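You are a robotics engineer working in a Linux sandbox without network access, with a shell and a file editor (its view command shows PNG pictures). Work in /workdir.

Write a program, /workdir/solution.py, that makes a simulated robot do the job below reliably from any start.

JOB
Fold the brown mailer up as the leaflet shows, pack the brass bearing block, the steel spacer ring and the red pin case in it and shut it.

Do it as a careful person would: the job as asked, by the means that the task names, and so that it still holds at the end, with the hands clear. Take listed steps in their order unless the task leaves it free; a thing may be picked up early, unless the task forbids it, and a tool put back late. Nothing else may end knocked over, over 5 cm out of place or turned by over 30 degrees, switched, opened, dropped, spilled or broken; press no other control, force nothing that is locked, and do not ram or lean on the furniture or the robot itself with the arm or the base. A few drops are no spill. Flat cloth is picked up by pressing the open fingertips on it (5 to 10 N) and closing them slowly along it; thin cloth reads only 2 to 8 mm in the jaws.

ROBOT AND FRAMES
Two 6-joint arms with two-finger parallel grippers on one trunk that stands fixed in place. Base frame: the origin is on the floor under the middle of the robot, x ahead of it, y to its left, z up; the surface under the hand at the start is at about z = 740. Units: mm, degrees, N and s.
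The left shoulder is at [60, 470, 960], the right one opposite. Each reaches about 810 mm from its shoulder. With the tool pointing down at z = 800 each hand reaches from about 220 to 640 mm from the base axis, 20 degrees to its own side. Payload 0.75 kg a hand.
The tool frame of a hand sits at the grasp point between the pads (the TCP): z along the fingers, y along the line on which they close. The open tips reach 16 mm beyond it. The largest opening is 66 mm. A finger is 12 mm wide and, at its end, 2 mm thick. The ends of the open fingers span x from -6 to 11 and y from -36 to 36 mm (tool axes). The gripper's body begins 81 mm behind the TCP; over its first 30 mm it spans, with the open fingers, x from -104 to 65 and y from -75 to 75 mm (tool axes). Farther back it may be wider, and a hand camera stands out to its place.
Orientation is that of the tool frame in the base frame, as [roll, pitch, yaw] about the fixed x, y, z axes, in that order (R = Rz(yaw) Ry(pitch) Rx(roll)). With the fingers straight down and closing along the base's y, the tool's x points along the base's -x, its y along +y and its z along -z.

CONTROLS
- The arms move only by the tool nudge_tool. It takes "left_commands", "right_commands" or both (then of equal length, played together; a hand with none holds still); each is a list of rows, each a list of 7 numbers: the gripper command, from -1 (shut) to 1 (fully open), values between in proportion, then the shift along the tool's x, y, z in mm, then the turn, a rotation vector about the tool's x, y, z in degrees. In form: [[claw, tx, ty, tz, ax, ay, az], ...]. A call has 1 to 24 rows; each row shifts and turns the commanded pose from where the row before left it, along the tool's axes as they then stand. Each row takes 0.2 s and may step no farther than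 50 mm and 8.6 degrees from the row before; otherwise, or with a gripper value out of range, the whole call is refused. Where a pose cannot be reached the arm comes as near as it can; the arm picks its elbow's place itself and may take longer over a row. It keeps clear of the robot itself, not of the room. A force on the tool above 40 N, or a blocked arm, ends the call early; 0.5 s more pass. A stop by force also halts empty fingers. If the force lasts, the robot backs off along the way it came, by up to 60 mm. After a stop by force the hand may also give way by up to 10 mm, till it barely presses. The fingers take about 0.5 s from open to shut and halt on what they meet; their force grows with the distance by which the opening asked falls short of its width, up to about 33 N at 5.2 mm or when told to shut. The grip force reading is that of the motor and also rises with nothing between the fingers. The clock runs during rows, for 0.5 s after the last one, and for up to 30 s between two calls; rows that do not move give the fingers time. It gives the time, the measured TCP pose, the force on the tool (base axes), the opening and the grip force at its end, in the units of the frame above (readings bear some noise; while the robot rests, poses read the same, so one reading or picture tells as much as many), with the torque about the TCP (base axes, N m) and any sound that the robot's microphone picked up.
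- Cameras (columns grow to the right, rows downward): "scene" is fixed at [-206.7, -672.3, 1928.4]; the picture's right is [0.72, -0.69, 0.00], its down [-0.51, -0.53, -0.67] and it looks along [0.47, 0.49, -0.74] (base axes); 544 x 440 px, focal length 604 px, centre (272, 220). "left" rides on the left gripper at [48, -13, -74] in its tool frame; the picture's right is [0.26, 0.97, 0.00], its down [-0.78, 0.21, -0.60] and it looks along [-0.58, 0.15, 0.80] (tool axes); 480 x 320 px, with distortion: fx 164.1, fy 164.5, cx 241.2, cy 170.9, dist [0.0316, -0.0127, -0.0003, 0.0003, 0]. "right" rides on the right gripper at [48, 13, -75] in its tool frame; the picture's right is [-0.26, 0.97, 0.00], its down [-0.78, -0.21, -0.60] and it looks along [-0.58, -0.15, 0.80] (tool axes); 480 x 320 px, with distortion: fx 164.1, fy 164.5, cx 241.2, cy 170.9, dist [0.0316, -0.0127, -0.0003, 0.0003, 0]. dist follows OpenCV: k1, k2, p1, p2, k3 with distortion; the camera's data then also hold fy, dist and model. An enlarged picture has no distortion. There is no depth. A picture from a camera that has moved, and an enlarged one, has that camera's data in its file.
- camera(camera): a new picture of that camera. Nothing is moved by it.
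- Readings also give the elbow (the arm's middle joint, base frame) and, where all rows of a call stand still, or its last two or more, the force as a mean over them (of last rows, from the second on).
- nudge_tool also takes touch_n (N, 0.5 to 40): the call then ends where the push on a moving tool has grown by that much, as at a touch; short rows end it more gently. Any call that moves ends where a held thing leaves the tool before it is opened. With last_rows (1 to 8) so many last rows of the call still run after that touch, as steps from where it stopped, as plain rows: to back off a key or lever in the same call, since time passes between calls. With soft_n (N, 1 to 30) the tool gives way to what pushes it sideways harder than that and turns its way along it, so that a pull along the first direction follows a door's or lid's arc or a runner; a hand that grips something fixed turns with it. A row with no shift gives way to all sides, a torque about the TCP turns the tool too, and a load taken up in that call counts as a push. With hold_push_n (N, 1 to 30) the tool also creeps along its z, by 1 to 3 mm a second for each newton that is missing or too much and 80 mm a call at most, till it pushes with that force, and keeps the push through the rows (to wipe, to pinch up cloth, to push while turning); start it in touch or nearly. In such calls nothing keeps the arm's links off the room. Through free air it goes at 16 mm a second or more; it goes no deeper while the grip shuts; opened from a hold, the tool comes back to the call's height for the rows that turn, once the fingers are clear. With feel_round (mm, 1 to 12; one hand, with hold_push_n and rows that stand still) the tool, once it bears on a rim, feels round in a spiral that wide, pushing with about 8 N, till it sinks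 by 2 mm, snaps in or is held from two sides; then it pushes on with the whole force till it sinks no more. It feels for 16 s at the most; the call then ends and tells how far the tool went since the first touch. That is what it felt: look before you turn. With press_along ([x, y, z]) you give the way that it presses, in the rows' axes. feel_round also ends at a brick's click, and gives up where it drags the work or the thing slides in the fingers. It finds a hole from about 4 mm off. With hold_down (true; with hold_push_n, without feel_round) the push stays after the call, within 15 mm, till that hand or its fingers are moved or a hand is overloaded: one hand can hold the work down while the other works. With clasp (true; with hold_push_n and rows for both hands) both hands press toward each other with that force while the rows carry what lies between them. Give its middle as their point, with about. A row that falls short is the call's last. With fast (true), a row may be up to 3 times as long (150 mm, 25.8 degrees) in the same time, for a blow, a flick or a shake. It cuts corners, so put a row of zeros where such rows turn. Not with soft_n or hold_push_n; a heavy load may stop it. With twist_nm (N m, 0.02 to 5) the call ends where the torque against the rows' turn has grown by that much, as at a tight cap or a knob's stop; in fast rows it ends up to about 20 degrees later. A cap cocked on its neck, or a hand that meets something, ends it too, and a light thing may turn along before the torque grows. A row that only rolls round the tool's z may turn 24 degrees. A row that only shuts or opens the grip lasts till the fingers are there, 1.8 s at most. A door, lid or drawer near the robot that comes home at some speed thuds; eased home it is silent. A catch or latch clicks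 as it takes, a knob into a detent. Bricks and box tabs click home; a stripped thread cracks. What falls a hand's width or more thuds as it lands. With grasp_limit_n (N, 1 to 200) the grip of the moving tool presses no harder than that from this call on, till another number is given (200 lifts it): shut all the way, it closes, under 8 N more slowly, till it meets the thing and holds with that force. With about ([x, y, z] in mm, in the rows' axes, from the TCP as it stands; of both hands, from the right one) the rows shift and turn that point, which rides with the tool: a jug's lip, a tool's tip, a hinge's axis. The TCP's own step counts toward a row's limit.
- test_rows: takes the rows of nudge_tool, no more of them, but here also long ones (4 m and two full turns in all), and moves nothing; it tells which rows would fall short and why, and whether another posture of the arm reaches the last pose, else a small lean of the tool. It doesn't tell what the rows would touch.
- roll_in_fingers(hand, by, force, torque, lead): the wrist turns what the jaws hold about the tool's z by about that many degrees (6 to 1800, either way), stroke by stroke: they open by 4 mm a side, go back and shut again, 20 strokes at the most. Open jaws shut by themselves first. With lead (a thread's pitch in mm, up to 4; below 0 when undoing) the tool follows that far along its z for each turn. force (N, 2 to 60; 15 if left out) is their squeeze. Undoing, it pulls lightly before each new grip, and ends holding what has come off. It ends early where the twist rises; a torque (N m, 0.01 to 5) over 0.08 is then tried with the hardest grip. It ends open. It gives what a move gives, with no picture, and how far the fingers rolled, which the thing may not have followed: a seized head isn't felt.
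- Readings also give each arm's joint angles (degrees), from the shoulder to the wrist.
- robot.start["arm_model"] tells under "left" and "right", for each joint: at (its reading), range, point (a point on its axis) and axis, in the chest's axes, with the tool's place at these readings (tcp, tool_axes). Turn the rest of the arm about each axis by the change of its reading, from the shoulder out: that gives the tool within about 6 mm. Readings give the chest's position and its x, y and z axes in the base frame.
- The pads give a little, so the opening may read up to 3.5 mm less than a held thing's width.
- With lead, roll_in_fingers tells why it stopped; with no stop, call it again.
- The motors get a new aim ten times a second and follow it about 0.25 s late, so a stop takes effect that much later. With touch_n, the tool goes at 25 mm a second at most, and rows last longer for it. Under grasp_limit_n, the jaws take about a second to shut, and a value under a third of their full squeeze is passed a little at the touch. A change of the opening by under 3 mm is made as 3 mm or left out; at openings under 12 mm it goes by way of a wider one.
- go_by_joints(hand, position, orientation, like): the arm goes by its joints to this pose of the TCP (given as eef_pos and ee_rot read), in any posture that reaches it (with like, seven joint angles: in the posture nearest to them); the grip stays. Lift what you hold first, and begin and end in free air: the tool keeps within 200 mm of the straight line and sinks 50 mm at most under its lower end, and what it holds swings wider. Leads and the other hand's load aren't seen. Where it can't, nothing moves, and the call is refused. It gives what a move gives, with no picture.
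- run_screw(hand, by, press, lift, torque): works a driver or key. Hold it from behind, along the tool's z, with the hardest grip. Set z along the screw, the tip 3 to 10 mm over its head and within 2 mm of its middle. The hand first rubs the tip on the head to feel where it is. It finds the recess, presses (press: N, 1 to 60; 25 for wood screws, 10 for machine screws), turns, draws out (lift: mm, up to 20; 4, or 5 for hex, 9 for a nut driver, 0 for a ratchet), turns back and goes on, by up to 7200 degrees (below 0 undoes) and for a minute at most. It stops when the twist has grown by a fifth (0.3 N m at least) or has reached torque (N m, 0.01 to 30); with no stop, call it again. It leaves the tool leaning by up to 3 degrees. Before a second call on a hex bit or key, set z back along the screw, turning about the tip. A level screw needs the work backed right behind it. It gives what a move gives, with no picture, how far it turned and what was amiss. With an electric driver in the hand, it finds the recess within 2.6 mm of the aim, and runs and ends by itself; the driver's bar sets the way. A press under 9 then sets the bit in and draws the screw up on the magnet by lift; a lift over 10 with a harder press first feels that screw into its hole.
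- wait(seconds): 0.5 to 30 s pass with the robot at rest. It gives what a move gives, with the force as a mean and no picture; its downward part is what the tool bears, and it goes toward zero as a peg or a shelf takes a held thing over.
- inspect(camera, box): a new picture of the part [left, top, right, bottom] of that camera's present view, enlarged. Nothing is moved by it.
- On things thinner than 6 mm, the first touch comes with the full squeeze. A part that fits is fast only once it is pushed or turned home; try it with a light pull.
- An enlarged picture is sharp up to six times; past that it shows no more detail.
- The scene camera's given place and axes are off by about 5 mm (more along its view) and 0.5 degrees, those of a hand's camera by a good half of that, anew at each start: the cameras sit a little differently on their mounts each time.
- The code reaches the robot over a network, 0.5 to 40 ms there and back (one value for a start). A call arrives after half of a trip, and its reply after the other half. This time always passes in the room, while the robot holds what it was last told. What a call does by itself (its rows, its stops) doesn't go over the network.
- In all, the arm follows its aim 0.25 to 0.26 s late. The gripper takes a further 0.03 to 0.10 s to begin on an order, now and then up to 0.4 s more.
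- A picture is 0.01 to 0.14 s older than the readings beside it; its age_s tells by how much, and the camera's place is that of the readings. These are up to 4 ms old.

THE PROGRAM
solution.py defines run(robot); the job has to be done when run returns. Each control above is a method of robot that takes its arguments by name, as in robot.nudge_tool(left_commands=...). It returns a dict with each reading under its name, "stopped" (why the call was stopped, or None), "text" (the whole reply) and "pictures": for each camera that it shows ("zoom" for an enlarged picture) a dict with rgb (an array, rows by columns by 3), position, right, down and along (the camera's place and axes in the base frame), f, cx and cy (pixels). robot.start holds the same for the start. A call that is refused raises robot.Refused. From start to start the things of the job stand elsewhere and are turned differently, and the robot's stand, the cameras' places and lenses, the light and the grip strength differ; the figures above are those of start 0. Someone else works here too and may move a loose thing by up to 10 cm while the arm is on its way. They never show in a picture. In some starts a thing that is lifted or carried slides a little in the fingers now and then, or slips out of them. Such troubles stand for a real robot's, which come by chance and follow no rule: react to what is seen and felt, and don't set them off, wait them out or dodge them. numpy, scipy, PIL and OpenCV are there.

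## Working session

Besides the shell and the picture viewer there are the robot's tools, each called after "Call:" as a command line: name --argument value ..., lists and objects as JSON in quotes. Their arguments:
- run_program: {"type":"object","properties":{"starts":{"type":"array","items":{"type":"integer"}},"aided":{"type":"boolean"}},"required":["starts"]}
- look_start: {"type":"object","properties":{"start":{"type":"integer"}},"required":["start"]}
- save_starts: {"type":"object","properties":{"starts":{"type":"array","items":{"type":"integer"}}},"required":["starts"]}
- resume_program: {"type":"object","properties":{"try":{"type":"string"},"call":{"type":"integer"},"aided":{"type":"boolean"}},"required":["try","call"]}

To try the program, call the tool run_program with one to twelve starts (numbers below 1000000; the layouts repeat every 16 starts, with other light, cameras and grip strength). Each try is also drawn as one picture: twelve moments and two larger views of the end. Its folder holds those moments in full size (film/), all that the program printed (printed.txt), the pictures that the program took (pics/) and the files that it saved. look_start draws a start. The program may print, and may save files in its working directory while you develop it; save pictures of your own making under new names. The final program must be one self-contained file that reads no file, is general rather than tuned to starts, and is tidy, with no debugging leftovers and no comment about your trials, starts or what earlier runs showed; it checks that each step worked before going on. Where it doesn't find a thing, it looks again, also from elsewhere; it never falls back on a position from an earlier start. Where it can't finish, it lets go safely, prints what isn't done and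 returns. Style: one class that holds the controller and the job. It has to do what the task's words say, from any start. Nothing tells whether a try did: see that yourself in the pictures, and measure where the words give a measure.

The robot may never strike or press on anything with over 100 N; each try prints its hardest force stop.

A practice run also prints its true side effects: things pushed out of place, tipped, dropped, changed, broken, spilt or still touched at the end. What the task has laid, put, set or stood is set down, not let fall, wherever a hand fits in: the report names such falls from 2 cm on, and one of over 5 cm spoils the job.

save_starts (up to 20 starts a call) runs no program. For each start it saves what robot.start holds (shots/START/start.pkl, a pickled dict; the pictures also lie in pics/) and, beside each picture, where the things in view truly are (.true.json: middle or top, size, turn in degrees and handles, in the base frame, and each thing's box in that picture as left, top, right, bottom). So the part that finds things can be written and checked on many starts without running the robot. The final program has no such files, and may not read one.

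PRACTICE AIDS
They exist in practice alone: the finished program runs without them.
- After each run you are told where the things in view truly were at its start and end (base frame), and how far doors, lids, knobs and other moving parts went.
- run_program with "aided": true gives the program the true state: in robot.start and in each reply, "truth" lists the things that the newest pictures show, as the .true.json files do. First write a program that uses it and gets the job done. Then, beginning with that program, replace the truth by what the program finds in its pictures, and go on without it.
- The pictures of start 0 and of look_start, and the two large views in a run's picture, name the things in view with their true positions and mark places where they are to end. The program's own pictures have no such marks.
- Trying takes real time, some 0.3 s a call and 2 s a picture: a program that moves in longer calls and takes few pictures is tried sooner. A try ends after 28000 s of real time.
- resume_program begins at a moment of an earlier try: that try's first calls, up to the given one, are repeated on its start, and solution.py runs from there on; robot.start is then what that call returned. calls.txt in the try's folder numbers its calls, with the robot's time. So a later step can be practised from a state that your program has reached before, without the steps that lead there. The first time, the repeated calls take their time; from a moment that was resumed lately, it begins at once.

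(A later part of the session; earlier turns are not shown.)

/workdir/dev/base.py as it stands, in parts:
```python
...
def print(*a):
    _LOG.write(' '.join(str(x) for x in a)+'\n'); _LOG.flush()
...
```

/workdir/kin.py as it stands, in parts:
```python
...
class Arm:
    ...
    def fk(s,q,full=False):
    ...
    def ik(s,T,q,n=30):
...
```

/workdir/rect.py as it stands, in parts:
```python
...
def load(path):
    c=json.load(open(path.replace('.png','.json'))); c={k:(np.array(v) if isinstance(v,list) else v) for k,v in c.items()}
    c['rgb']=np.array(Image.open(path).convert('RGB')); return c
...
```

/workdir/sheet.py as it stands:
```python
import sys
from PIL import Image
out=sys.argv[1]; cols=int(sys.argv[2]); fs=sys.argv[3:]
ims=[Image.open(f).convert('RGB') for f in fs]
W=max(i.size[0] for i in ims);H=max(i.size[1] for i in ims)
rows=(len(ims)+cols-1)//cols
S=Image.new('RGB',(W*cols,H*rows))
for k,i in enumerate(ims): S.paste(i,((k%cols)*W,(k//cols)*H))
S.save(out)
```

```bash
cd /workdir && cat sim.py && cat rs.py && cat kin.py && cat rect.py && cat geo.py
```

```text
"""Own approximate replica of the cell, for designing motions (dev only)."""
import numpy as np, mujoco, pickle, json, cv2
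from scipy.spatial.transform import Rotation as Rot
from scipy.spatial import ConvexHull
from kin import Arm, J
TH=2.8
def fm(a,k=1e-3): return ' '.join(f'{v*k:.6g}' for v in np.ravel(a))
def mir(P,sx=1,sy=1): return [(x*sx,y*sy) for x,y in P]
EAR=[(69.5,106),(69.5,164),(73,167.3),(122,167.3),(135,142),(137,106)]
WING=[(142,98.5),(144,112),(152,127),(168,144),(196,161),(240,161),(262,98.5)]
def rect(x0,x1,y0,y1): return [(x0,y0),(x1,y0),(x1,y1),(x0,y1)]
PAN={'floor':(None,None,None,rect(-66.5,66.5,-108.3,108.3)),
 'F':('floor',(-66.5,0),(0,1,0),rect(-139,-66.5,-105.5,105.5)),
 'B':('floor',(66.5,0),(0,-1,0),rect(66.5,139.8,-105.5,105.5)),
 'lid':('B',(139.8,0),(0,-1,0),rect(139.8,268.8,-97.5,97.5)),
 'tuck':('lid',(268.8,0),(0,-1,0),[(268.8,-92.5),(318,-92.5),(331,-87),(336,-74),(336,74),(331,87),(318,92.5),(268.8,92.5)])}
for s,k in ((1,'l'),(-1,'r')):
    PAN[k+'fe']=('F',(0,104.8*s),(s,0,0),mir(EAR,-1,s)); PAN[k+'be']=('B',(0,104.8*s),(s,0,0),mir(EAR,1,s))
    PAN[k+'O']=('floor',(0,108.3*s),(s,0,0),mir(rect(-68,68,108.3,181.3),1,s))
    PAN[k+'T']=(k+'O',(0,181.3*s),(s,0,0),mir(rect(-64,64,181.3,188.1),1,s))
    PAN[k+'I']=(k+'T',(0,188.1*s),(s,0,0),mir([(-64,188.1),(64,188.1),(61,259.3),(-61,259.3)],1,s))
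    PAN[k+'w']=('lid',(0,97.3*s),(s,0,0),mir(WING,1,s))
LEN={'F':211,'B':211,'lid':195,'tuck':185,'fe':67,'be':67,'O':133,'T':128,'I':128,'w':120}
LONG={'F':'front wall','B':'back wall','lid':'lid','tuck':'tuck flap'}
for s in ('left','right'):
    for n,k in (('outer wall','O'),('wall top','T'),('inner wall','I'),('front ear','fe'),('back ear','be'),('lid wing','w')): LONG[s[0]+k]=s+' '+n
ITEMS={'brass bearing block':('box',(35,17,8),.25),'steel spacer ring':('cylinder',(25,8),.15),'red pin case':('box',(46,9,9),.03)}
FING=np.array([(-2.5,0,16),(7.5,0,16),(-2.5,2,16),(7.5,2,16),(-31,1.5,-48),(31,1.5,-48),(-31,30,-48),(24,30,-48),(-24,4,-73),(24,4,-73),(-24,29,-73),(24,29,-73),(-10,0,-5),(14,0,-5)],float)
KP=[60,200,220,30,50,10];FR=[.42,2,1.6,.2,.25,.08];DAMP=[7,22,22,3,5,1]
DEF=dict(k=.5,alpha=.52,y0=8,lim=175,limT=110,mu_t=.4,mu_c=.4,mu_f=1.2,dens=.5,brk=.15,hid=0,fric=.008,latch=1.)
class Refused(Exception): pass
class Sim:
    Refused=Refused
    def __init__(s,start,seed=0,**par):
        s.par=P=DEF|par; s.rng=np.random.default_rng(seed)
        st=pickle.load(open(f'/workdir/shots/{start%16}/start.pkl','rb')); s.st=st
        tr={t['name']:t for c in ('scene','left','right') for t in json.load(open(f'/workdir/shots/{start%16}/pics/000_{c}.true.json'))['things']}
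        s.arm={h:Arm(st['arm_model'][h]) for h in ('left','right')}
        A='';W='';ACT='';EQ='';EX=''
        fr=lambda mu,pr:f'friction="{mu} .004 .0001" priority="{pr}"'
        for h,a in s.arm.items():
            T,_,As,Ps=a.fk(np.zeros(6),True); y=Ps[0][1]; ct='contype="%d" conaffinity="%d"'%((2,13) if h=='left' else (4,11))
            geo=[f'<geom name="{h}_base" type="cylinder" size=".05 .04" pos="{fm([60,y,915])}" contype="0" conaffinity="0" mass=".5"/>',
                 f'<geom name="{h}_upper" type="box" size=".025 .035 .16" pos="{fm([60,y,1110])}" contype="0" conaffinity="0" mass=".1"/>',
                 f'<geom name="{h}_fore" type="box" size=".022 .03 .1" pos="{fm([119.5,y,1350])}" {ct} mass=".1"/>',
                 f'<geom name="{h}_fore2" type="box" size=".03 .036 .058" pos="{fm([119.5,y,1518])}" {ct} mass=".1"/>',
                 f'<geom name="{h}_wrist" type="box" size=".025 .033 .035" pos="{fm([119.5,y,1595])}" {ct} mass=".05"/>','']
            for i in range(6):
                W+=f'<body name="{h}{i}" gravcomp="{.0 if i>1 else 1}"><joint name="{h}{i}" pos="{fm(Ps[i])}" axis="{fm(As[i],1)}" range="{fm(a.lim[i],1)}" frictionloss="{FR[i]}" damping="{DAMP[i]}" armature="{[.2,.4,.4,.05,.05,.01][i]}" solreffriction=".004 1" solimpfriction=".999 .999 .001"/>'+geo[i]
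                ACT+=f'<position name="{h}{i}" joint="{h}{i}" kp="{KP[i]}"/>'
            sy=-13 if h=='left' else 13
            W+=f'<body name="{h}_tool" pos="{fm(T[:3,3])}"><geom name="{h}_rail" type="box" size=".032 .077 .0135" pos="-.002 0 -.0865" {ct} mass=".12"/><geom name="{h}_motor" type="box" size=".026 .02 .018" pos="-.016 0 -.116" {ct} mass=".05"/>'
            W+=f'<geom name="{h}_cam" type="sphere" size=".0125" pos="{fm([51,sy,-79])}" {ct} mass=".001"/><geom name="{h}_bracket" type="box" size=".036 .023 .014" pos="-.078 0 -.113" euler="0 .45 0" {ct} mass=".04"/>'
            for k in (1,-1):
                A+=f'<mesh name="{h}f{k}" vertex="{fm(FING*[1,k,1])}"/>'
                W+=f'<body name="{h}_f{k}" gravcomp="1"><joint name="{h}g{k}" type="slide" axis="0 {k} 0" range="0 .033" damping="60" armature=".3"/><geom name="{h}_fing{k}" type="mesh" mesh="{h}f{k}" {ct} mass=".01" {fr(P["mu_f"],3)} condim="4" rgba=".25 .25 .25 1"/></body>'
            W+='</body>'*7
            EQ+=f'<joint joint1="{h}g1" joint2="{h}g-1" solref=".003 1" solimp=".999 .999 .001"/>'
            ACT+=f'<position name="{h}g" joint="{h}g1" kp="25000" forcerange="-66 66" forcelimited="true"/>'
        def body(n):
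            nonlocal A
            par,piv,ax,poly=PAN[n]; V=[(x,y,z) for x,y in poly for z in (-TH/2,TH/2)]
            area=ConvexHull(poly).volume; c=np.mean(poly,0); ext=np.ptp(poly,axis=0)
            o=f'<body name="{n}"'
            if par is None:
                m=tr['brown mailer']; o+=f' pos="{fm(m["centre"][:2]+[740+TH/2])}" euler="0 0 {np.radians(m["yaw"]+90)}"><freejoint name="floor"/>'
            else:
                lim=P['limT'] if n[1:] in ('T','I') else P['lim']
                o+=f'><joint name="{n}" pos="{fm(piv+(0,))}" axis="{fm(ax,1)}" range="-1.6 {np.radians(lim)}" armature="2e-5" damping="{.012*s.L(n)}" frictionloss="{P["fric"]*s.L(n)}" solreflimit=".003 1" solimplimit=".999 .999 .001" solreffriction=".004 1" solimpfriction=".99 .99 .001"/>'
            if len(poly)==4 and n[1:]!='I': o+=f'<geom name="{n}" type="box" pos="{fm([*c,0])}" size="{fm([*ext/2,TH/2])}"'
            else: A+=f'<mesh name="{n}" vertex="{fm(V)}"/>'; o+=f'<geom name="{n}" type="mesh" mesh="{n}"'
            o+=f' mass="{area*1e-6*P["dens"]}" contype="1" conaffinity="15" {fr(P["mu_c"],1)} rgba=".72 .53 .33 1"/>'
            return o+''.join(body(k) for k in PAN if PAN[k][0]==n)+'</body>'
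        W+=body('floor')
        for k in 'lr': EX+=f'<exclude body1="{k}O" body2="{k}I"/><exclude body1="floor" body2="{k}I"/>' if P.get('excl',1) else ''
        for n,(ty,sz,ms) in ITEMS.items():
            t=tr[n]; W+=f'<body name="{n}" pos="{fm(t["centre"])}" euler="0 0 {np.radians(t["yaw"])}"><freejoint/><geom name="{n}" type="{ty}" size="{fm(sz)}" mass="{ms}" contype="1" conaffinity="15" {fr(.4,1)} rgba="{ {"b":".8 .7 .2","s":".7 .7 .75","r":".8 .1 .1"}[n[0]]} 1"/></body>'
        W+=f'<geom name="table" type="box" size=".45 .7 .05" pos=".45 0 .69" contype="8" conaffinity="7" {fr(P["mu_t"],2)} rgba=".3 .42 .6 1"/>'
        W+='<geom name="platform" type="box" size=".1 .7 .012" pos=".08 0 .823" contype="8" conaffinity="7" rgba=".15 .15 .15 1"/>'
        W+='<geom name="leaflet" type="box" size=".002 .2 .14" pos=".76 -.08 .85" euler="0 .6 0" contype="8" conaffinity="7" rgba=".9 .9 .9 1"/>'
        xml=f'<mujoco><compiler angle="radian" autolimits="true"/><option timestep=".0015" integrator="implicitfast" cone="elliptic" impratio="5"/><default><geom solref=".004 1" solimp=".99 .999 .0005" rgba=".33 .33 .36 1"/></default><asset>{A}</asset><worldbody>{W}</worldbody><contact>{EX}</contact><equality>{EQ}</equality><actuator>{ACT}</actuator></mujoco>'
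        s.m=m=mujoco.MjModel.from_xml_string(xml); s.d=d=mujoco.MjData(m)
        s.qi={h:np.array([m.joint(f'{h}{i}').qposadr[0] for i in range(6)]) for h in s.arm}
        s.ai={h:np.array([m.actuator(f'{h}{i}').id for i in range(6)]) for h in s.arm}
        s.H=[n for n in PAN if n!='floor']; s.hj=np.array([m.joint(n).id for n in s.H]); s.hq=m.jnt_qposadr[s.hj]; s.hd=m.jnt_dofadr[s.hj]
        s.hl=np.array([s.L(n) for n in s.H]); s.top=np.zeros(len(s.H)); s.rest=np.zeros(len(s.H)); s.latched={'l':False,'r':False}
        s.cmd={};s.qc={};s.gc={};s.off={}
        for h,a in s.arm.items():
            s.off[h]=np.radians(s.rng.normal(0,1,6)*[.15,.15,.15,.5,.5,1.])*P['hid']
            d.qpos[s.qi[h]]=a.at+s.off[h]; s.qc[h]=a.at.copy(); s.cmd[h]=a.fk(a.at); s.gc[h]=.033
            for k in (1,-1): d.joint(f'{h}g{k}').qpos=.033
        s.aim={h:s.qc[h].copy() for h in s.arm}; s.gaim=dict(s.gc); s.touched={}; s.frames=[]; s.ncall=0; s.maxf=0
        s.gname=[m.geom(i).name for i in range(m.ngeom)]; s.isrob=np.array([n.startswith(('left_','right_')) for n in s.gname])
        s.run(.6); s.t0=d.time; s.start=s.reply()|{'arm_model':st['arm_model'],'pictures':st['pictures']}
    def L(s,n): return LEN[n if n in LEN else n[1:]]/1000
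    def crease(s):
        P=s.par; th=s.d.qpos[s.hq]; s.top=np.maximum(s.top,th)
        s.rest=np.maximum(s.rest,P['alpha']*(th-np.radians(P['y0']))); s.rest=np.minimum(s.rest,np.maximum(th,0)*.8+np.radians(15))
        a=np.degrees(s.top); yM=np.where(a<9,P['brk']*np.maximum(a,1)/9,P['brk']*(P.get('soft',.75)+(1-P.get('soft',.75))*np.exp(-(a-9)/15)))
        k=yM/np.maximum(np.maximum(s.top,np.radians(1))-P['alpha']*np.maximum(s.top-np.radians(P['y0']),0),1e-3)*s.hl
        s.m.jnt_stiffness[s.hj]=k; s.m.qpos_spring[s.hq]=s.rest
        ang=dict(zip(s.H,np.degrees(th)))
        for c in 'lr':
            if ang[c+'O']>60 and ang[c+'T']+ang[c+'I']>150:
                e=s.d.body('floor').xmat.reshape(3,3).T@(s.d.body(c+'I').xpos+s.d.body(c+'I').xmat.reshape(3,3)@np.array([0,.2593*(1 if c=='l' else -1),0])-s.d.body('floor').xpos)
                if abs(e[1])>.1015-s.par['latch']/1000 and e[2]<.004: s.latched[c]=True
            if s.latched[c]:
                for n in 'OTI':
                    i=s.H.index(c+n); s.m.jnt_stiffness[s.hj[i]]=4.; s.m.qpos_spring[s.hq[i]]=np.pi/2
    def run(s,T,ramp=None):
        n=max(1,int(round(T/.015))); q0={h:s.qc[h].copy() for h in s.arm}; f6=np.zeros(6)
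        for i in range(n):
            for h in s.arm:
                if ramp and h in ramp: s.qc[h]=q0[h]+(ramp[h]-q0[h])*(i+1)/n
                s.aim[h]+=(s.qc[h]-s.aim[h])*.15; s.d.ctrl[s.ai[h]]=s.aim[h]+s.off[h]
                s.gaim[h]+=np.clip(s.gc[h]-s.gaim[h],-.001,.001); s.d.actuator(h+'g').ctrl=s.gaim[h]
            s.crease(); mujoco.mj_step(s.m,s.d,10)
            if i%3==0:
                G=s.d.contact.geom
                for k in np.nonzero(s.isrob[G].any(1))[0] if len(G) else []:
                    mujoco.mj_contactForce(s.m,s.d,k,f6); key=tuple(sorted((s.gname[G[k,0]],s.gname[G[k,1]]),key=lambda n:not n.startswith(('left_','right_'))))
                    if f6[0]>0: s.touched[key]=max(s.touched.get(key,0),f6[0])
    def wrench(s,h):
        a=s.arm[h]; q=s.d.qpos[s.qi[h]]-s.off[h]; T,Jm,_,Ps=a.fk(q,True); Jm=Jm*np.array([1e-3]*3+[1]*3)[:,None]
        di=s.m.jnt_dofadr[[s.m.joint(f'{h}{i}').id for i in range(6)]]
        tau=s.d.actuator_force[s.ai[h]]-s.d.qfrc_bias[di]+s.d.qfrc_gravcomp[di]-s.m.dof_damping[di]*s.d.qvel[di]
        return T,q,-np.linalg.solve(Jm@Jm.T+1e-4*np.eye(6),Jm@tau),Ps
    def truth(s):
        o=[]
        for n,b in [('brown mailer','floor')]+[(n,n) for n in ITEMS]:
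            R=s.d.body(b).xmat.reshape(3,3); o.append(dict(name=n,centre=(s.d.body(b).xpos*1000).tolist(),yaw=np.degrees(np.arctan2(R[1,0],R[0,0]))-(90 if b=='floor' else 0),tilt=np.degrees(np.arccos(min(1,R[2,2])))))
        return o+[dict(name='brown mailer '+LONG[n],now=float(np.degrees(s.d.qpos[q]))) for n,q in zip(s.H,s.hq)]
    def reply(s,stopped=None):
        r={'stopped':stopped,'text':'','time':s.d.time-getattr(s,'t0',s.d.time),'truth':s.truth(),'pictures':{},'touched':s.touched,'chest position':[0,0,960.]}; s.touched={}
        for h in s.arm:
            T,q,w,Ps=s.wrench(h)
            r|={h+'_eef_pos':T[:3,3].tolist(),h+'_ee_rot':Rot.from_matrix(T[:3,:3]).as_euler('xyz',degrees=True).tolist(),h+'_contact_force':w[:3].tolist(),h+'_ft_torque':w[3:].tolist(),h+'_grip_width':float(s.d.joint(h+'g1').qpos[0]*2000),h+'_gripper_force':abs(float(s.d.actuator(h+'g').force[0]))/2,h+'_joint angles':np.insert(np.degrees(q),2,0).tolist()}
        return r
    def keep(s): s.frames.append((s.ncall,s.d.time-s.t0,s.d.geom_xpos.copy(),s.d.geom_xmat.copy()))
    def nudge_tool(s,left_commands=None,right_commands=None,grasp_limit_n=None,**kw):
        rows={h:r for h,r in (('left',left_commands),('right',right_commands)) if r}; stop=None; s.ncall+=1
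        N=len(next(iter(rows.values()))); assert N<=24
        for h in rows:
            if grasp_limit_n: s.m.actuator(h+'g').forcerange=[-2*min(33,grasp_limit_n),66]
            for r in rows[h]:
                if np.linalg.norm(r[1:4])>50 or np.linalg.norm(r[4:])>8.6 or abs(r[0])>1: raise Refused(str(r))
        for i in range(N):
            ramp={}
            for h in rows:
                r=rows[h][i]; D=np.eye(4); D[:3,:3]=Rot.from_rotvec(r[4:],degrees=True).as_matrix(); D[:3,3]=r[1:4]
                s.cmd[h]=s.cmd[h]@D; ramp[h],e=s.arm[h].ik(s.cmd[h],s.qc[h]); s.gc[h]=(r[0]+1)*.0165-(.002 if r[0]<=-1 else 0)
                if e>2: s.touched[(h,'UNREACHED')]=max(e,s.touched.get((h,'UNREACHED'),0))
            s.run(max(.2,max(np.abs(ramp[h]-s.qc[h]).max() for h in rows)/1.5),ramp); s.keep()
            f=max(np.linalg.norm(s.wrench(h)[2][:3]) for h in rows); s.maxf=max(s.maxf,f)
            if f>40:
                stop=f'force {f:.0f} in row {i+1}'
                for h in rows: s.cmd[h],s.qc[h],_,_=s.wrench(h)
                break
        s.run(.5); s.keep(); return s.reply(stop)
    def go_by_joints(s,hand,position,orientation,like=None):
        T=np.eye(4);T[:3,:3]=Rot.from_euler('xyz',orientation,degrees=True).as_matrix();T[:3,3]=position; a=s.arm[hand]; s.ncall+=1
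        ref=s.qc[hand] if like is None else np.radians(np.array(like)[J]); sol=[a.ik(T,q,80) for q in [ref]+[ref*[1,1,1,0,0,0]+np.radians([0,0,0,u,v,w]) for u in (-90,0,90) for v in (-60,60) for w in (-90,90)]]
        sol=[q for q,e in sol if e<1]
        if not sol: raise Refused('no posture')
        q=min(sol,key=lambda q:np.abs(q-ref).sum()); s.cmd[hand]=T; q0=s.qc[hand].copy(); n=int(np.abs(q-q0).max()/.2)+2
        for i in range(n): s.run(.2,{hand:q0+(q-q0)*(i+1)/n}); s.keep()
        s.run(.6); s.keep(); return s.reply()
    def wait(s,seconds): s.ncall+=1; s.run(min(seconds,2)); return s.reply()
    def camera(s,camera): s.ncall+=1; return {'truth':s.truth(),'pictures':{camera:s.st['pictures'][camera]}}
    def inspect(s,camera,box): s.ncall+=1; return {'truth':s.truth(),'pictures':{}}
    def tris(s):
        if hasattr(s,'_t'): return s._t
        out=[]
        for g in range(s.m.ngeom):
            ty=s.m.geom_type[g]; z=s.m.geom_size[g]
            if ty==7: k=s.m.geom_dataid[g]; V=s.m.mesh_vert[s.m.mesh_vertadr[k]:s.m.mesh_vertadr[k]+s.m.mesh_vertnum[k]]
            elif ty==5: V=np.array([(z[0]*np.cos(t),z[0]*np.sin(t),u*z[1]) for t in np.arange(10)*np.pi/5 for u in (-1,1)])
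            else: V=np.array([(a,b,c) for a in (-1,1) for b in (-1,1) for c in (-1,1)])*(z if ty==6 else z[0]*.8)
            h=ConvexHull(V); out.append((V[h.simplices],h.equations[:,:3]))
        s._t=out; return out
    def draw(s,fr,az=200,el=35,half=230,size=(400,320),at=None,hide=('platform',)):
        n,t,X,M=fr; W,H=size; a,e=np.radians([az,el]); back=np.array([np.cos(a)*np.cos(e),np.sin(a)*np.cos(e),np.sin(e)]); rt=np.array([-np.sin(a),np.cos(a),0]); C=np.array([rt,np.cross(rt,back),-back])
        c=X[s.m.geom('floor').id]*1000; c[2]=800; c=c if at is None else np.array(at); k=W/2/half
        Z=np.full((H,W),1e9); I=np.full((H,W,3),235,np.uint8); ID=np.full((H,W),-1); N=np.zeros((H,W),np.float32); light=np.array([-.3,.45,.84])
        for g,(T,Nn) in enumerate(s.tris()):
            if s.gname[g] in hide or s.gname[g].endswith(('_base','_upper')): continue
            R=M[g].reshape(3,3); P=((T@R.T+X[g])*1000-c)@C.T*k+[W/2,H/2,0]; Nw=Nn@R.T; col=s.m.geom_rgba[g,:3]*(np.array([1,1.35,1]) if s.gname[g].startswith('left_') else 1)
            for p,nw in zip(P,Nw):
                if nw@back<=1e-3: continue
                x0,y0=np.maximum(np.floor(p[:,:2].min(0)),0).astype(int); x1,y1=np.minimum(np.ceil(p[:,:2].max(0))+1,[W,H]).astype(int)
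                if x1<=x0 or y1<=y0: continue
                mk=np.zeros((y1-y0,x1-x0),np.uint8); cv2.fillConvexPoly(mk,np.round((p[:,:2]-[x0,y0])*16).astype(np.int32),1,8,4)
                nc=C@nw; z=np.clip(p[0,2]-(nc[0]*(np.arange(x0,x1)[None]-p[0,0])+nc[1]*(np.arange(y0,y1)[:,None]-p[0,1]))/nc[2],p[:,2].min(),p[:,2].max())
                w=(mk>0)&(z<Z[y0:y1,x0:x1]); Z[y0:y1,x0:x1][w]=z[w]; I[y0:y1,x0:x1][w]=np.clip(col*255*(.8+.4*(nw@light)),0,255); ID[y0:y1,x0:x1][w]=g
        ed=(ID[1:,1:]!=ID[:-1,1:])|(ID[1:,1:]!=ID[1:,:-1]); I[1:,1:][ed]//=2
        cv2.putText(I,f'{n} {t:.1f}s',(4,14),0,.5,(255,255,0),1); return I
    def film(s,path,calls=None,n=12,cols=4,ends=False,**kw):
        F=[f for f in s.frames if calls is None or calls[0]<=f[0]<=calls[1]]
        if ends: F=[f for i,f in enumerate(F) if i==len(F)-1 or F[i+1][0]!=f[0]]
        F=[F[int(round(i))] for i in np.linspace(0,len(F)-1,min(n,len(F)))]
        ims=[s.draw(f,**kw) for f in F]; ims+=[ims[0]*0]*(-len(ims)%cols)
        cv2.imwrite(path,np.vstack([np.hstack(ims[i:i+cols]) for i in range(0,len(ims),cols)])[...,::-1])
import sys,time,warnings; warnings.filterwarnings('ignore')
from sim import *
def runsim(exp,start,seed=0,quiet=False,**par):
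    g={'STATE':None}; exec(open('dev/base.py').read().replace("open('log.txt','w')","__import__('sys').stdout" if not quiet else "open('/dev/null','w')")+open(exp).read(),g)
    S=Sim(start,seed,**par); b=g['Bot'](S); t=time.time()
    try: g['run'](b)
    except Exception:
        import traceback; traceback.print_exc()
    if not quiet: print('real',round(time.time()-t,1),'sim',round(b.r['time'],1))
    return S,b
if __name__=='__main__':
    kw=eval('dict(%s)'%(sys.argv[3] if len(sys.argv)>3 else '')); fk=eval('dict(%s)'%(sys.argv[4] if len(sys.argv)>4 else ''))
    S,b=runsim(sys.argv[1],int(sys.argv[2]),**kw); S.film('pics/f.png',**fk)
import numpy as np, pickle
from scipy.spatial.transform import Rotation as Rot
J=[0,1,3,4,5,6]
def rod(a,t):
    K=np.array([[0,-a[2],a[1]],[a[2],0,-a[0]],[-a[1],a[0],0]]); return np.eye(3)+np.sin(t)*K+(1-np.cos(t))*K@K
class Arm:
    def __init__(s,m,chest=(0,0,960.)):
        s.at=np.radians(np.array(m['at'])[J]); s.P=np.array(m['point'])[J]+chest; s.A=np.array(m['axis'])[J]; s.A/=np.linalg.norm(s.A,axis=1)[:,None]
        s.lim=np.radians(np.array(m['range'])[J]); s.T=np.eye(4); s.T[:3,:3]=Rot.from_matrix(np.array(m['tool_axes']).T).as_matrix(); s.T[:3,3]=np.array(m['tcp'])+chest
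    def fk(s,q,full=False):
        R=np.eye(3);p=np.zeros(3);As=[];Ps=[]
        for i in range(6):
            As.append(R@s.A[i]);Ps.append(R@s.P[i]+p)
            r=rod(s.A[i],q[i]-s.at[i]); p=p+R@(s.P[i]-r@s.P[i]); R=R@r
        T=np.eye(4);T[:3,:3]=R@s.T[:3,:3];T[:3,3]=R@s.T[:3,3]+p
        if not full: return T
        As=np.array(As);Ps=np.array(Ps)
        return T,np.r_[np.cross(As,T[:3,3]-Ps).T,As.T],As,Ps
    def ik(s,T,q,n=30):
        q=np.array(q,float)
        for k in range(n):
            M,Jm,_,_=s.fk(q,True); e=np.r_[T[:3,3]-M[:3,3],200*Rot.from_matrix(T[:3,:3]@M[:3,:3].T).as_rotvec()]
            if np.linalg.norm(e)<.02: break
            Jm=Jm*np.array([1,1,1,200,200,200])[:,None]
            d=np.linalg.solve(Jm.T@Jm+np.eye(6)*25,Jm.T@e); d*=min(1,.3/np.abs(d).max())
            q=np.clip(q+d,s.lim[:,0],s.lim[:,1])
        return q,np.linalg.norm(e)
import numpy as np, cv2, json
from PIL import Image
def load(path):
    c=json.load(open(path.replace('.png','.json'))); c={k:(np.array(v) if isinstance(v,list) else v) for k,v in c.items()}
    c['rgb']=np.array(Image.open(path).convert('RGB')); return c
def proj(c,P):
    d=np.asarray(P,float)-c['position']; z=d@c['along']; x=d@c['right']/z; y=d@c['down']/z
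    if c.get('dist') is not None:
        k1,k2,p1,p2,k3=c['dist']; r2=x*x+y*y; g=1+k1*r2+k2*r2*r2+k3*r2**3
        x,y=x*g+2*p1*x*y+p2*(r2+2*x*x), y*g+p1*(r2+2*y*y)+2*p2*x*y
    return np.stack([c['cx']+c['f']*x, c['cy']+c.get('fy',c['f'])*y],-1)
def rectify(c,O,U,V,ur,vr,s,grid=10,gain=1.0):
    us=np.arange(ur[0],ur[1],1/s); vs=np.arange(vr[0],vr[1],1/s)
    P=np.array(O)+us[None,:,None]*np.array(U)+vs[:,None,None]*np.array(V)
    uv=proj(c,P).astype(np.float32)-0.5
    im=cv2.remap(c['rgb'],uv[...,0],uv[...,1],cv2.INTER_CUBIC)
    im=np.clip(im*gain,0,255).astype(np.uint8)
    if grid: im=drawgrid(im,ur,vr,s,grid)
    return im
def drawgrid(im,ur,vr,s,grid):
    ov=im.copy()
    for u in np.arange(np.ceil(ur[0]/grid)*grid,ur[1],grid):
        x=int(round((u-ur[0])*s)); cv2.line(ov,(x,0),(x,im.shape[0]),(255,255,0) if u%50==0 else (0,255,255),1)
    for v in np.arange(np.ceil(vr[0]/grid)*grid,vr[1],grid):
        y=int(round((v-vr[0])*s)); cv2.line(ov,(0,y),(im.shape[1],y),(255,255,0) if v%50==0 else (0,255,255),1)
    im=cv2.addWeighted(ov,0.3,im,0.7,0)
    for u in np.arange(np.ceil(ur[0]/50)*50,ur[1],50): cv2.putText(im,str(int(u)),(int((u-ur[0])*s)+2,12),0,0.45,(255,255,255),1)
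    for v in np.arange(np.ceil(vr[0]/50)*50,vr[1],50): cv2.putText(im,str(int(v)),(2,int((v-vr[0])*s)-2),0,0.45,(255,255,255),1)
    return im
import json,numpy as np,collections
acc=collections.defaultdict(list)
for s in range(16):
    d={}
    for c in ['scene','left','right']:
        for t in json.load(open(f'shots/{s}/pics/000_{c}.true.json'))['things']: d[t['name']]=t
    m=d['brown mailer']; 
    # refine yaw by pivots
    a=np.radians(m['yaw']+90)
    if 'brown mailer left inner wall' in d and 'brown mailer right inner wall' in d:
        v=np.array(d['brown mailer left inner wall']['handles'][0])-np.array(d['brown mailer right inner wall']['handles'][0])
        a=np.arctan2(v[1],v[0])-np.pi/2
    R=np.array([[np.cos(a),-np.sin(a),0],[np.sin(a),np.cos(a),0],[0,0,1]])
    c=np.array(m['centre']); c[2]=740
    for n,t in d.items():
        if not n.startswith('brown'): continue
        for k in ['centre','top','pivot']:
            if k in t: acc[n,k].append(R.T@(np.array(t[k])-c))
        if 'axis' in t: acc[n,'axis'].append(R.T@np.array(t['axis']))
        for h in t.get('handles',[]): acc[n,'handle'].append(R.T@(np.array(h)-c))
        if 'shut_open' in t: acc[n,'so'].append(t['shut_open']+[0])
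for k in sorted(acc): print(k,len(acc[k]),np.round(np.mean(acc[k],0),1),np.round(np.std(acc[k],0),1))
```

```bash
cd /workdir && cat dev/e1.py && echo ------- && cat dev/e2.py && ls runs runs/011_start14 runs/011_start14/pics | head -120
```

```text
def run(b):
    b.cmd={h:np.array(v) for h,v in CMD.items()}; b.g={'left':1,'right':-1}; b.n=92; b.scene(); b.truebox()
    z=[0,-cd(35),-sd(35)]
    R=axes(z,x=[-1,0,0]); sgn=-np.sign(R[2,1]); off=(0,34*sgn,0)
    P=lambda y,h: b.pose([4,y-4,h+5],z,x=[-1,0,0],off=off)
    zr=[0,sd(25),-cd(25)]
    b.go(right=[b.shift('right',[0,0,15]),b.pose([0,-75,20],zr,x=[-1,0,0]),b.pose([0,-75,1],zr,x=[-1,0,0])]); b.show('hold',['right'])
    A=lambda a,r=130: P(108.3+r*cd(a),r*sd(a))
    b.go(left=[A(t) for t in np.linspace(5,95,6)],mm=40); b.show('a95',['left'],off)
    b.wait(1); b.show('w1',[]); b.wait(6); b.show('wait',[])
    b.go(left=[A(70),A(45,140),A(45,220)],mm=45); b.show('rest',[])
    z=[0,-cd(45),-sd(45)]
    A=lambda a,r=65: b.pose([0,108.3+r*cd(a)+4*sd(a)-4,r*sd(a)+1.5-4*cd(a)+4],z,x=[-1,0,0])
    b.go(left=[b.pose([0,320,60],z,x=[-1,0,0]),b.pose([0,270,30],z,x=[-1,0,0])],gl=-1,mm=45)
    b.go(left=[A(25,125),A(50,120),A(80,110),A(110,90),A(135,70)],mm=40); b.show('a135',['left'])
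    for a in (155,170,180,184):
        b.go(left=A(a)); b.show(f'a{a}',['left'])
    b.zoom([0,60,30],150)
    b.go(left=[A(150,75),A(120,100),A(90,120),A(45,140)],mm=40); b.show('back',['left'])
-------
def run(b):
    rng=np.random.default_rng(int(b.mt['centre'][0])); b.box=mk(np.eye(3),[0,0,740.]); pics=[]
    b.jump('left',b.pose([300,500,280],[0,0,-1],x=[-1,0,0])); b.jump('right',b.pose([300,-500,280],[0,0,-1],x=[-1,0,0])); b.scene()
    c=np.array(b.mt['centre'][:2]+[0.]); b.zoom(c+[90,0,0],290)
    for k in range(16):
        W={}
        for h,s in (('left',1),('right',-1)):
            e=rng.uniform(35,85); az=rng.uniform(-35,25); ro=rng.uniform(-25,25)
            z=np.array([cd(e)*sd(az)*-1,-s*cd(e)*cd(az),-sd(e)])
            T=b.pose([rng.uniform(320,450),s*rng.uniform(110,260),rng.uniform(75,150)],z,x=[-1,0,0]); T[:3,:3]=T[:3,:3]@rz(ro); W[h]=T
        b.go(**W,mm=40,deg=8); b.go(**{h:b.shift(h,rng.normal(0,9,3)) for h in W})
        if k<12: b.hand('left'); b.hand('right')
runs:
002_start0
003_start3
004_start3
005_start14
006_start14
007_start14
008_start14
009_start14
010_start14
011_start14
011_start21
011_start43

runs/011_start14:
calls.txt
film
film.png
log.pkl
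log.txt
pics
printed.txt
solution.py

runs/011_start14/pics:
000_left.json
000_left.png
000_right.json
000_right.png
000_scene.json
000_scene.png
003_scene.json
003_scene.png
004_zoom.json
004_zoom.png
007_left.json
007_left.png
008_right.json
008_right.png
012_left.json
012_left.png
013_right.json
013_right.png
016_left.json
016_left.png
017_right.json
017_right.png
021_left.json
021_left.png
022_right.json
022_right.png
025_left.json
025_left.png
026_right.json
026_right.png
029_left.json
029_left.png
030_right.json
030_right.png
034_left.json
034_left.png
035_right.json
035_right.png
038_left.json
038_left.png
039_right.json
039_right.png
043_left.json
043_left.png
044_right.json
044_right.png
047_left.json
047_left.png
048_right.json
048_right.png
052_left.json
052_left.png
053_right.json
053_right.png
056_left.json
056_left.png
057_right.json
057_right.png
068_zoom.json
068_zoom.png
```

View /workdir/start0/pics/000_scene.png

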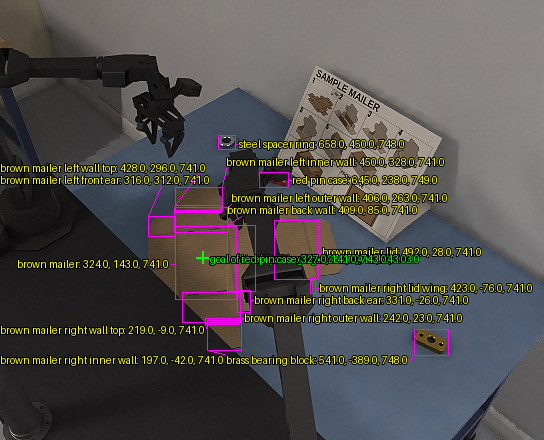

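```bash
cd /workdir && cat > an1.py <<'EOF'
import pickle,numpy as np
from kin import *
np.set_printoptions(precision=2,suppress=True,linewidth=200)
for st in (14,21,43):
    L=pickle.load(open(f'runs/011_start{st}/log.pkl','rb'))
    am=L[0]['arm_model']
    for h in ('left','right'):
        a=Arm(am[h]); D=[];prev=None;fkerr=[]
        for l in L:
            if h+'_eef_pos' not in l: continue
            q=np.radians(np.array(l[h+'_joint angles'])[J]); T=a.fk(q)
            fkerr.append(T[:3,3]-l[h+'_eef_pos'])
            qc,e=a.ik(l['cmd'][h],q)
            if prev is not None and np.abs(qc-prev).max()>1e-3 and e<1: D.append((q,qc,qc-prev,l[h+'_contact_force'],np.array(l[h+'_eef_pos'])-l['cmd'][h][:3,3]))
            prev=qc
        print(st,h,len(D),'fk err',np.mean(fkerr,0),np.std(fkerr,0))
        q=np.array([d[0] for d in D]);qc=np.array([d[1] for d in D]);dq=np.array([d[2] for d in D])
        print('  pos err',np.mean([d[4] for d in D],0),np.std([d[4] for d in D],0))
        for j in range(6):
            m=np.abs(np.degrees(dq[:,j]))>1.5
            A=np.c_[np.ones(m.sum()),np.sign(dq[m,j])]; y=np.degrees(q-qc)[m,j]
            c=np.linalg.lstsq(A,y,rcond=None)[0]; print('   j',j,m.sum(),c,'res',np.std(y-A@c).round(3))
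EOF
python3 an1.py
```

```text
14 left 33 fk err [ 0.03 -0.03  0.09] [0.23 0.2  0.25]
  pos err [-3.17  1.9  -8.31] [2.12 2.69 4.09]
   j 0 21 [ 0.07 -0.28] res 0.117
   j 1 17 [ 0.84 -0.63] res 0.216
   j 2 30 [ 0.53 -0.48] res 0.178
   j 3 20 [-0.22 -0.36] res 0.361
   j 4 24 [-0.16 -0.05] res 0.239
   j 5 30 [ 0.16 -0.37] res 0.323
14 right 33 fk err [-0.05 -0.08  0.01] [0.25 0.25 0.25]
  pos err [-3.42 -2.94 -8.22] [2.32 2.07 3.24]
   j 0 19 [-0.05 -0.27] res 0.108
   j 1 18 [ 0.76 -0.51] res 0.273
   j 2 27 [ 0.65 -0.51] res 0.204
   j 3 19 [ 0.03 -0.14] res 0.695
   j 4 21 [-0.03 -0.18] res 0.194
   j 5 22 [-0.19 -0.44] res 0.519
21 left 33 fk err [-0.02 -0.13 -0.03] [0.29 0.25 0.28]
  pos err [-4.47  1.8  -8.58] [2.98 1.86 3.63]
   j 0 17 [ 0.04 -0.23] res 0.174
   j 1 22 [ 0.85 -0.58] res 0.242
   j 2 25 [ 0.61 -0.51] res 0.334
   j 3 21 [-0.25 -0.48] res 0.469
   j 4 24 [-0.03 -0.25] res 0.273
   j 5 24 [ 0.01 -0.35] res 0.386
21 right 33 fk err [ 0.05 -0.02 -0.08] [0.19 0.24 0.25]
  pos err [-3.57 -2.04 -8.37] [2.11 2.51 3.25]
   j 0 21 [-0.03 -0.22] res 0.197
   j 1 19 [ 0.79 -0.51] res 0.256
   j 2 23 [ 0.51 -0.52] res 0.289
   j 3 20 [-0.08 -0.41] res 0.34
   j 4 20 [-0.06 -0.26] res 0.265
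   j 5 23 [-0.03 -0.34] res 0.357
43 left 33 fk err [-0.05 -0.05 -0.07] [0.25 0.2  0.29]
  pos err [-3.6   2.36 -9.57] [2.65 1.95 3.64]
   j 0 19 [ 0.07 -0.26] res 0.162
   j 1 20 [ 0.81 -0.58] res 0.279
   j 2 25 [ 0.59 -0.69] res 0.194
   j 3 18 [-0.16 -0.31] res 0.302
   j 4 21 [-0.12 -0.15] res 0.299
   j 5 23 [-0.01 -0.39] res 0.34
43 right 33 fk err [ 0.12 -0.05 -0.06] [0.27 0.2  0.23]
  pos err [-3.68 -2.25 -8.2 ] [2.56 2.32 3.37]
   j 0 22 [ 0.01 -0.3 ] res 0.185
   j 1 23 [ 0.75 -0.65] res 0.201
   j 2 24 [ 0.53 -0.51] res 0.176
   j 3 18 [-0.21 -0.25] res 0.314
   j 4 17 [-0.16 -0.13] res 0.237
   j 5 27 [ 0.08 -0.33] res 0.288
```

```bash
cd /workdir && python3 sheet.py pics/a.png 3 runs/011_start14/pics/004_zoom.png runs/011_start14/pics/007_left.png runs/011_start14/pics/008_right.png runs/011_start21/pics/004_zoom.png runs/011_start21/pics/012_left.png runs/011_start43/pics/013_right.png; cat runs/011_start14/pics/007_left.json; python3 -c "
import pickle
L=pickle.load(open('runs/011_start14/log.pkl','rb'))
for t in L[4]['truth'][:4]: print(t)
"
```

```text
{"position": [365.3, 181.6, 909.9], "right": [-0.503, 0.8484, -0.1652], "down": [0.7249, 0.5181, 0.4541], "along": [0.4708, 0.1086, -0.8755], "f": 164.1, "cx": 241.2, "cy": 170.9, "fy": 164.5, "dist": [0.0316, -0.0127, -0.0003, 0.0003, 0], "model": "radial", "age_s": 0.048}{'name': 'brown mailer', 'centre': [320.0, -9.0, 741.0], 'size': [216.0, 133.0, 3.0], 'yaw': -92.0, 'tilt': 0, 'foot_top_z': [740.0, 743.0]}
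{'name': 'brass bearing block', 'centre': [547.0, -320.0, 748.0], 'size': [70.0, 34.0, 16.0], 'yaw': 101.0, 'tilt': 0, 'foot_top_z': [740.0, 756.0]}
{'name': 'brown mailer inside', 'top': [324.0, -9.0, 743.0], 'size': [172.0, 106.0], 'yaw': -92.0}
{'name': 'steel spacer ring', 'centre': [512.0, 187.0, 748.0], 'size': [50.0, 50.0, 16.0], 'yaw': -93.0, 'tilt': 0, 'foot_top_z': [740.0, 756.0]}
```

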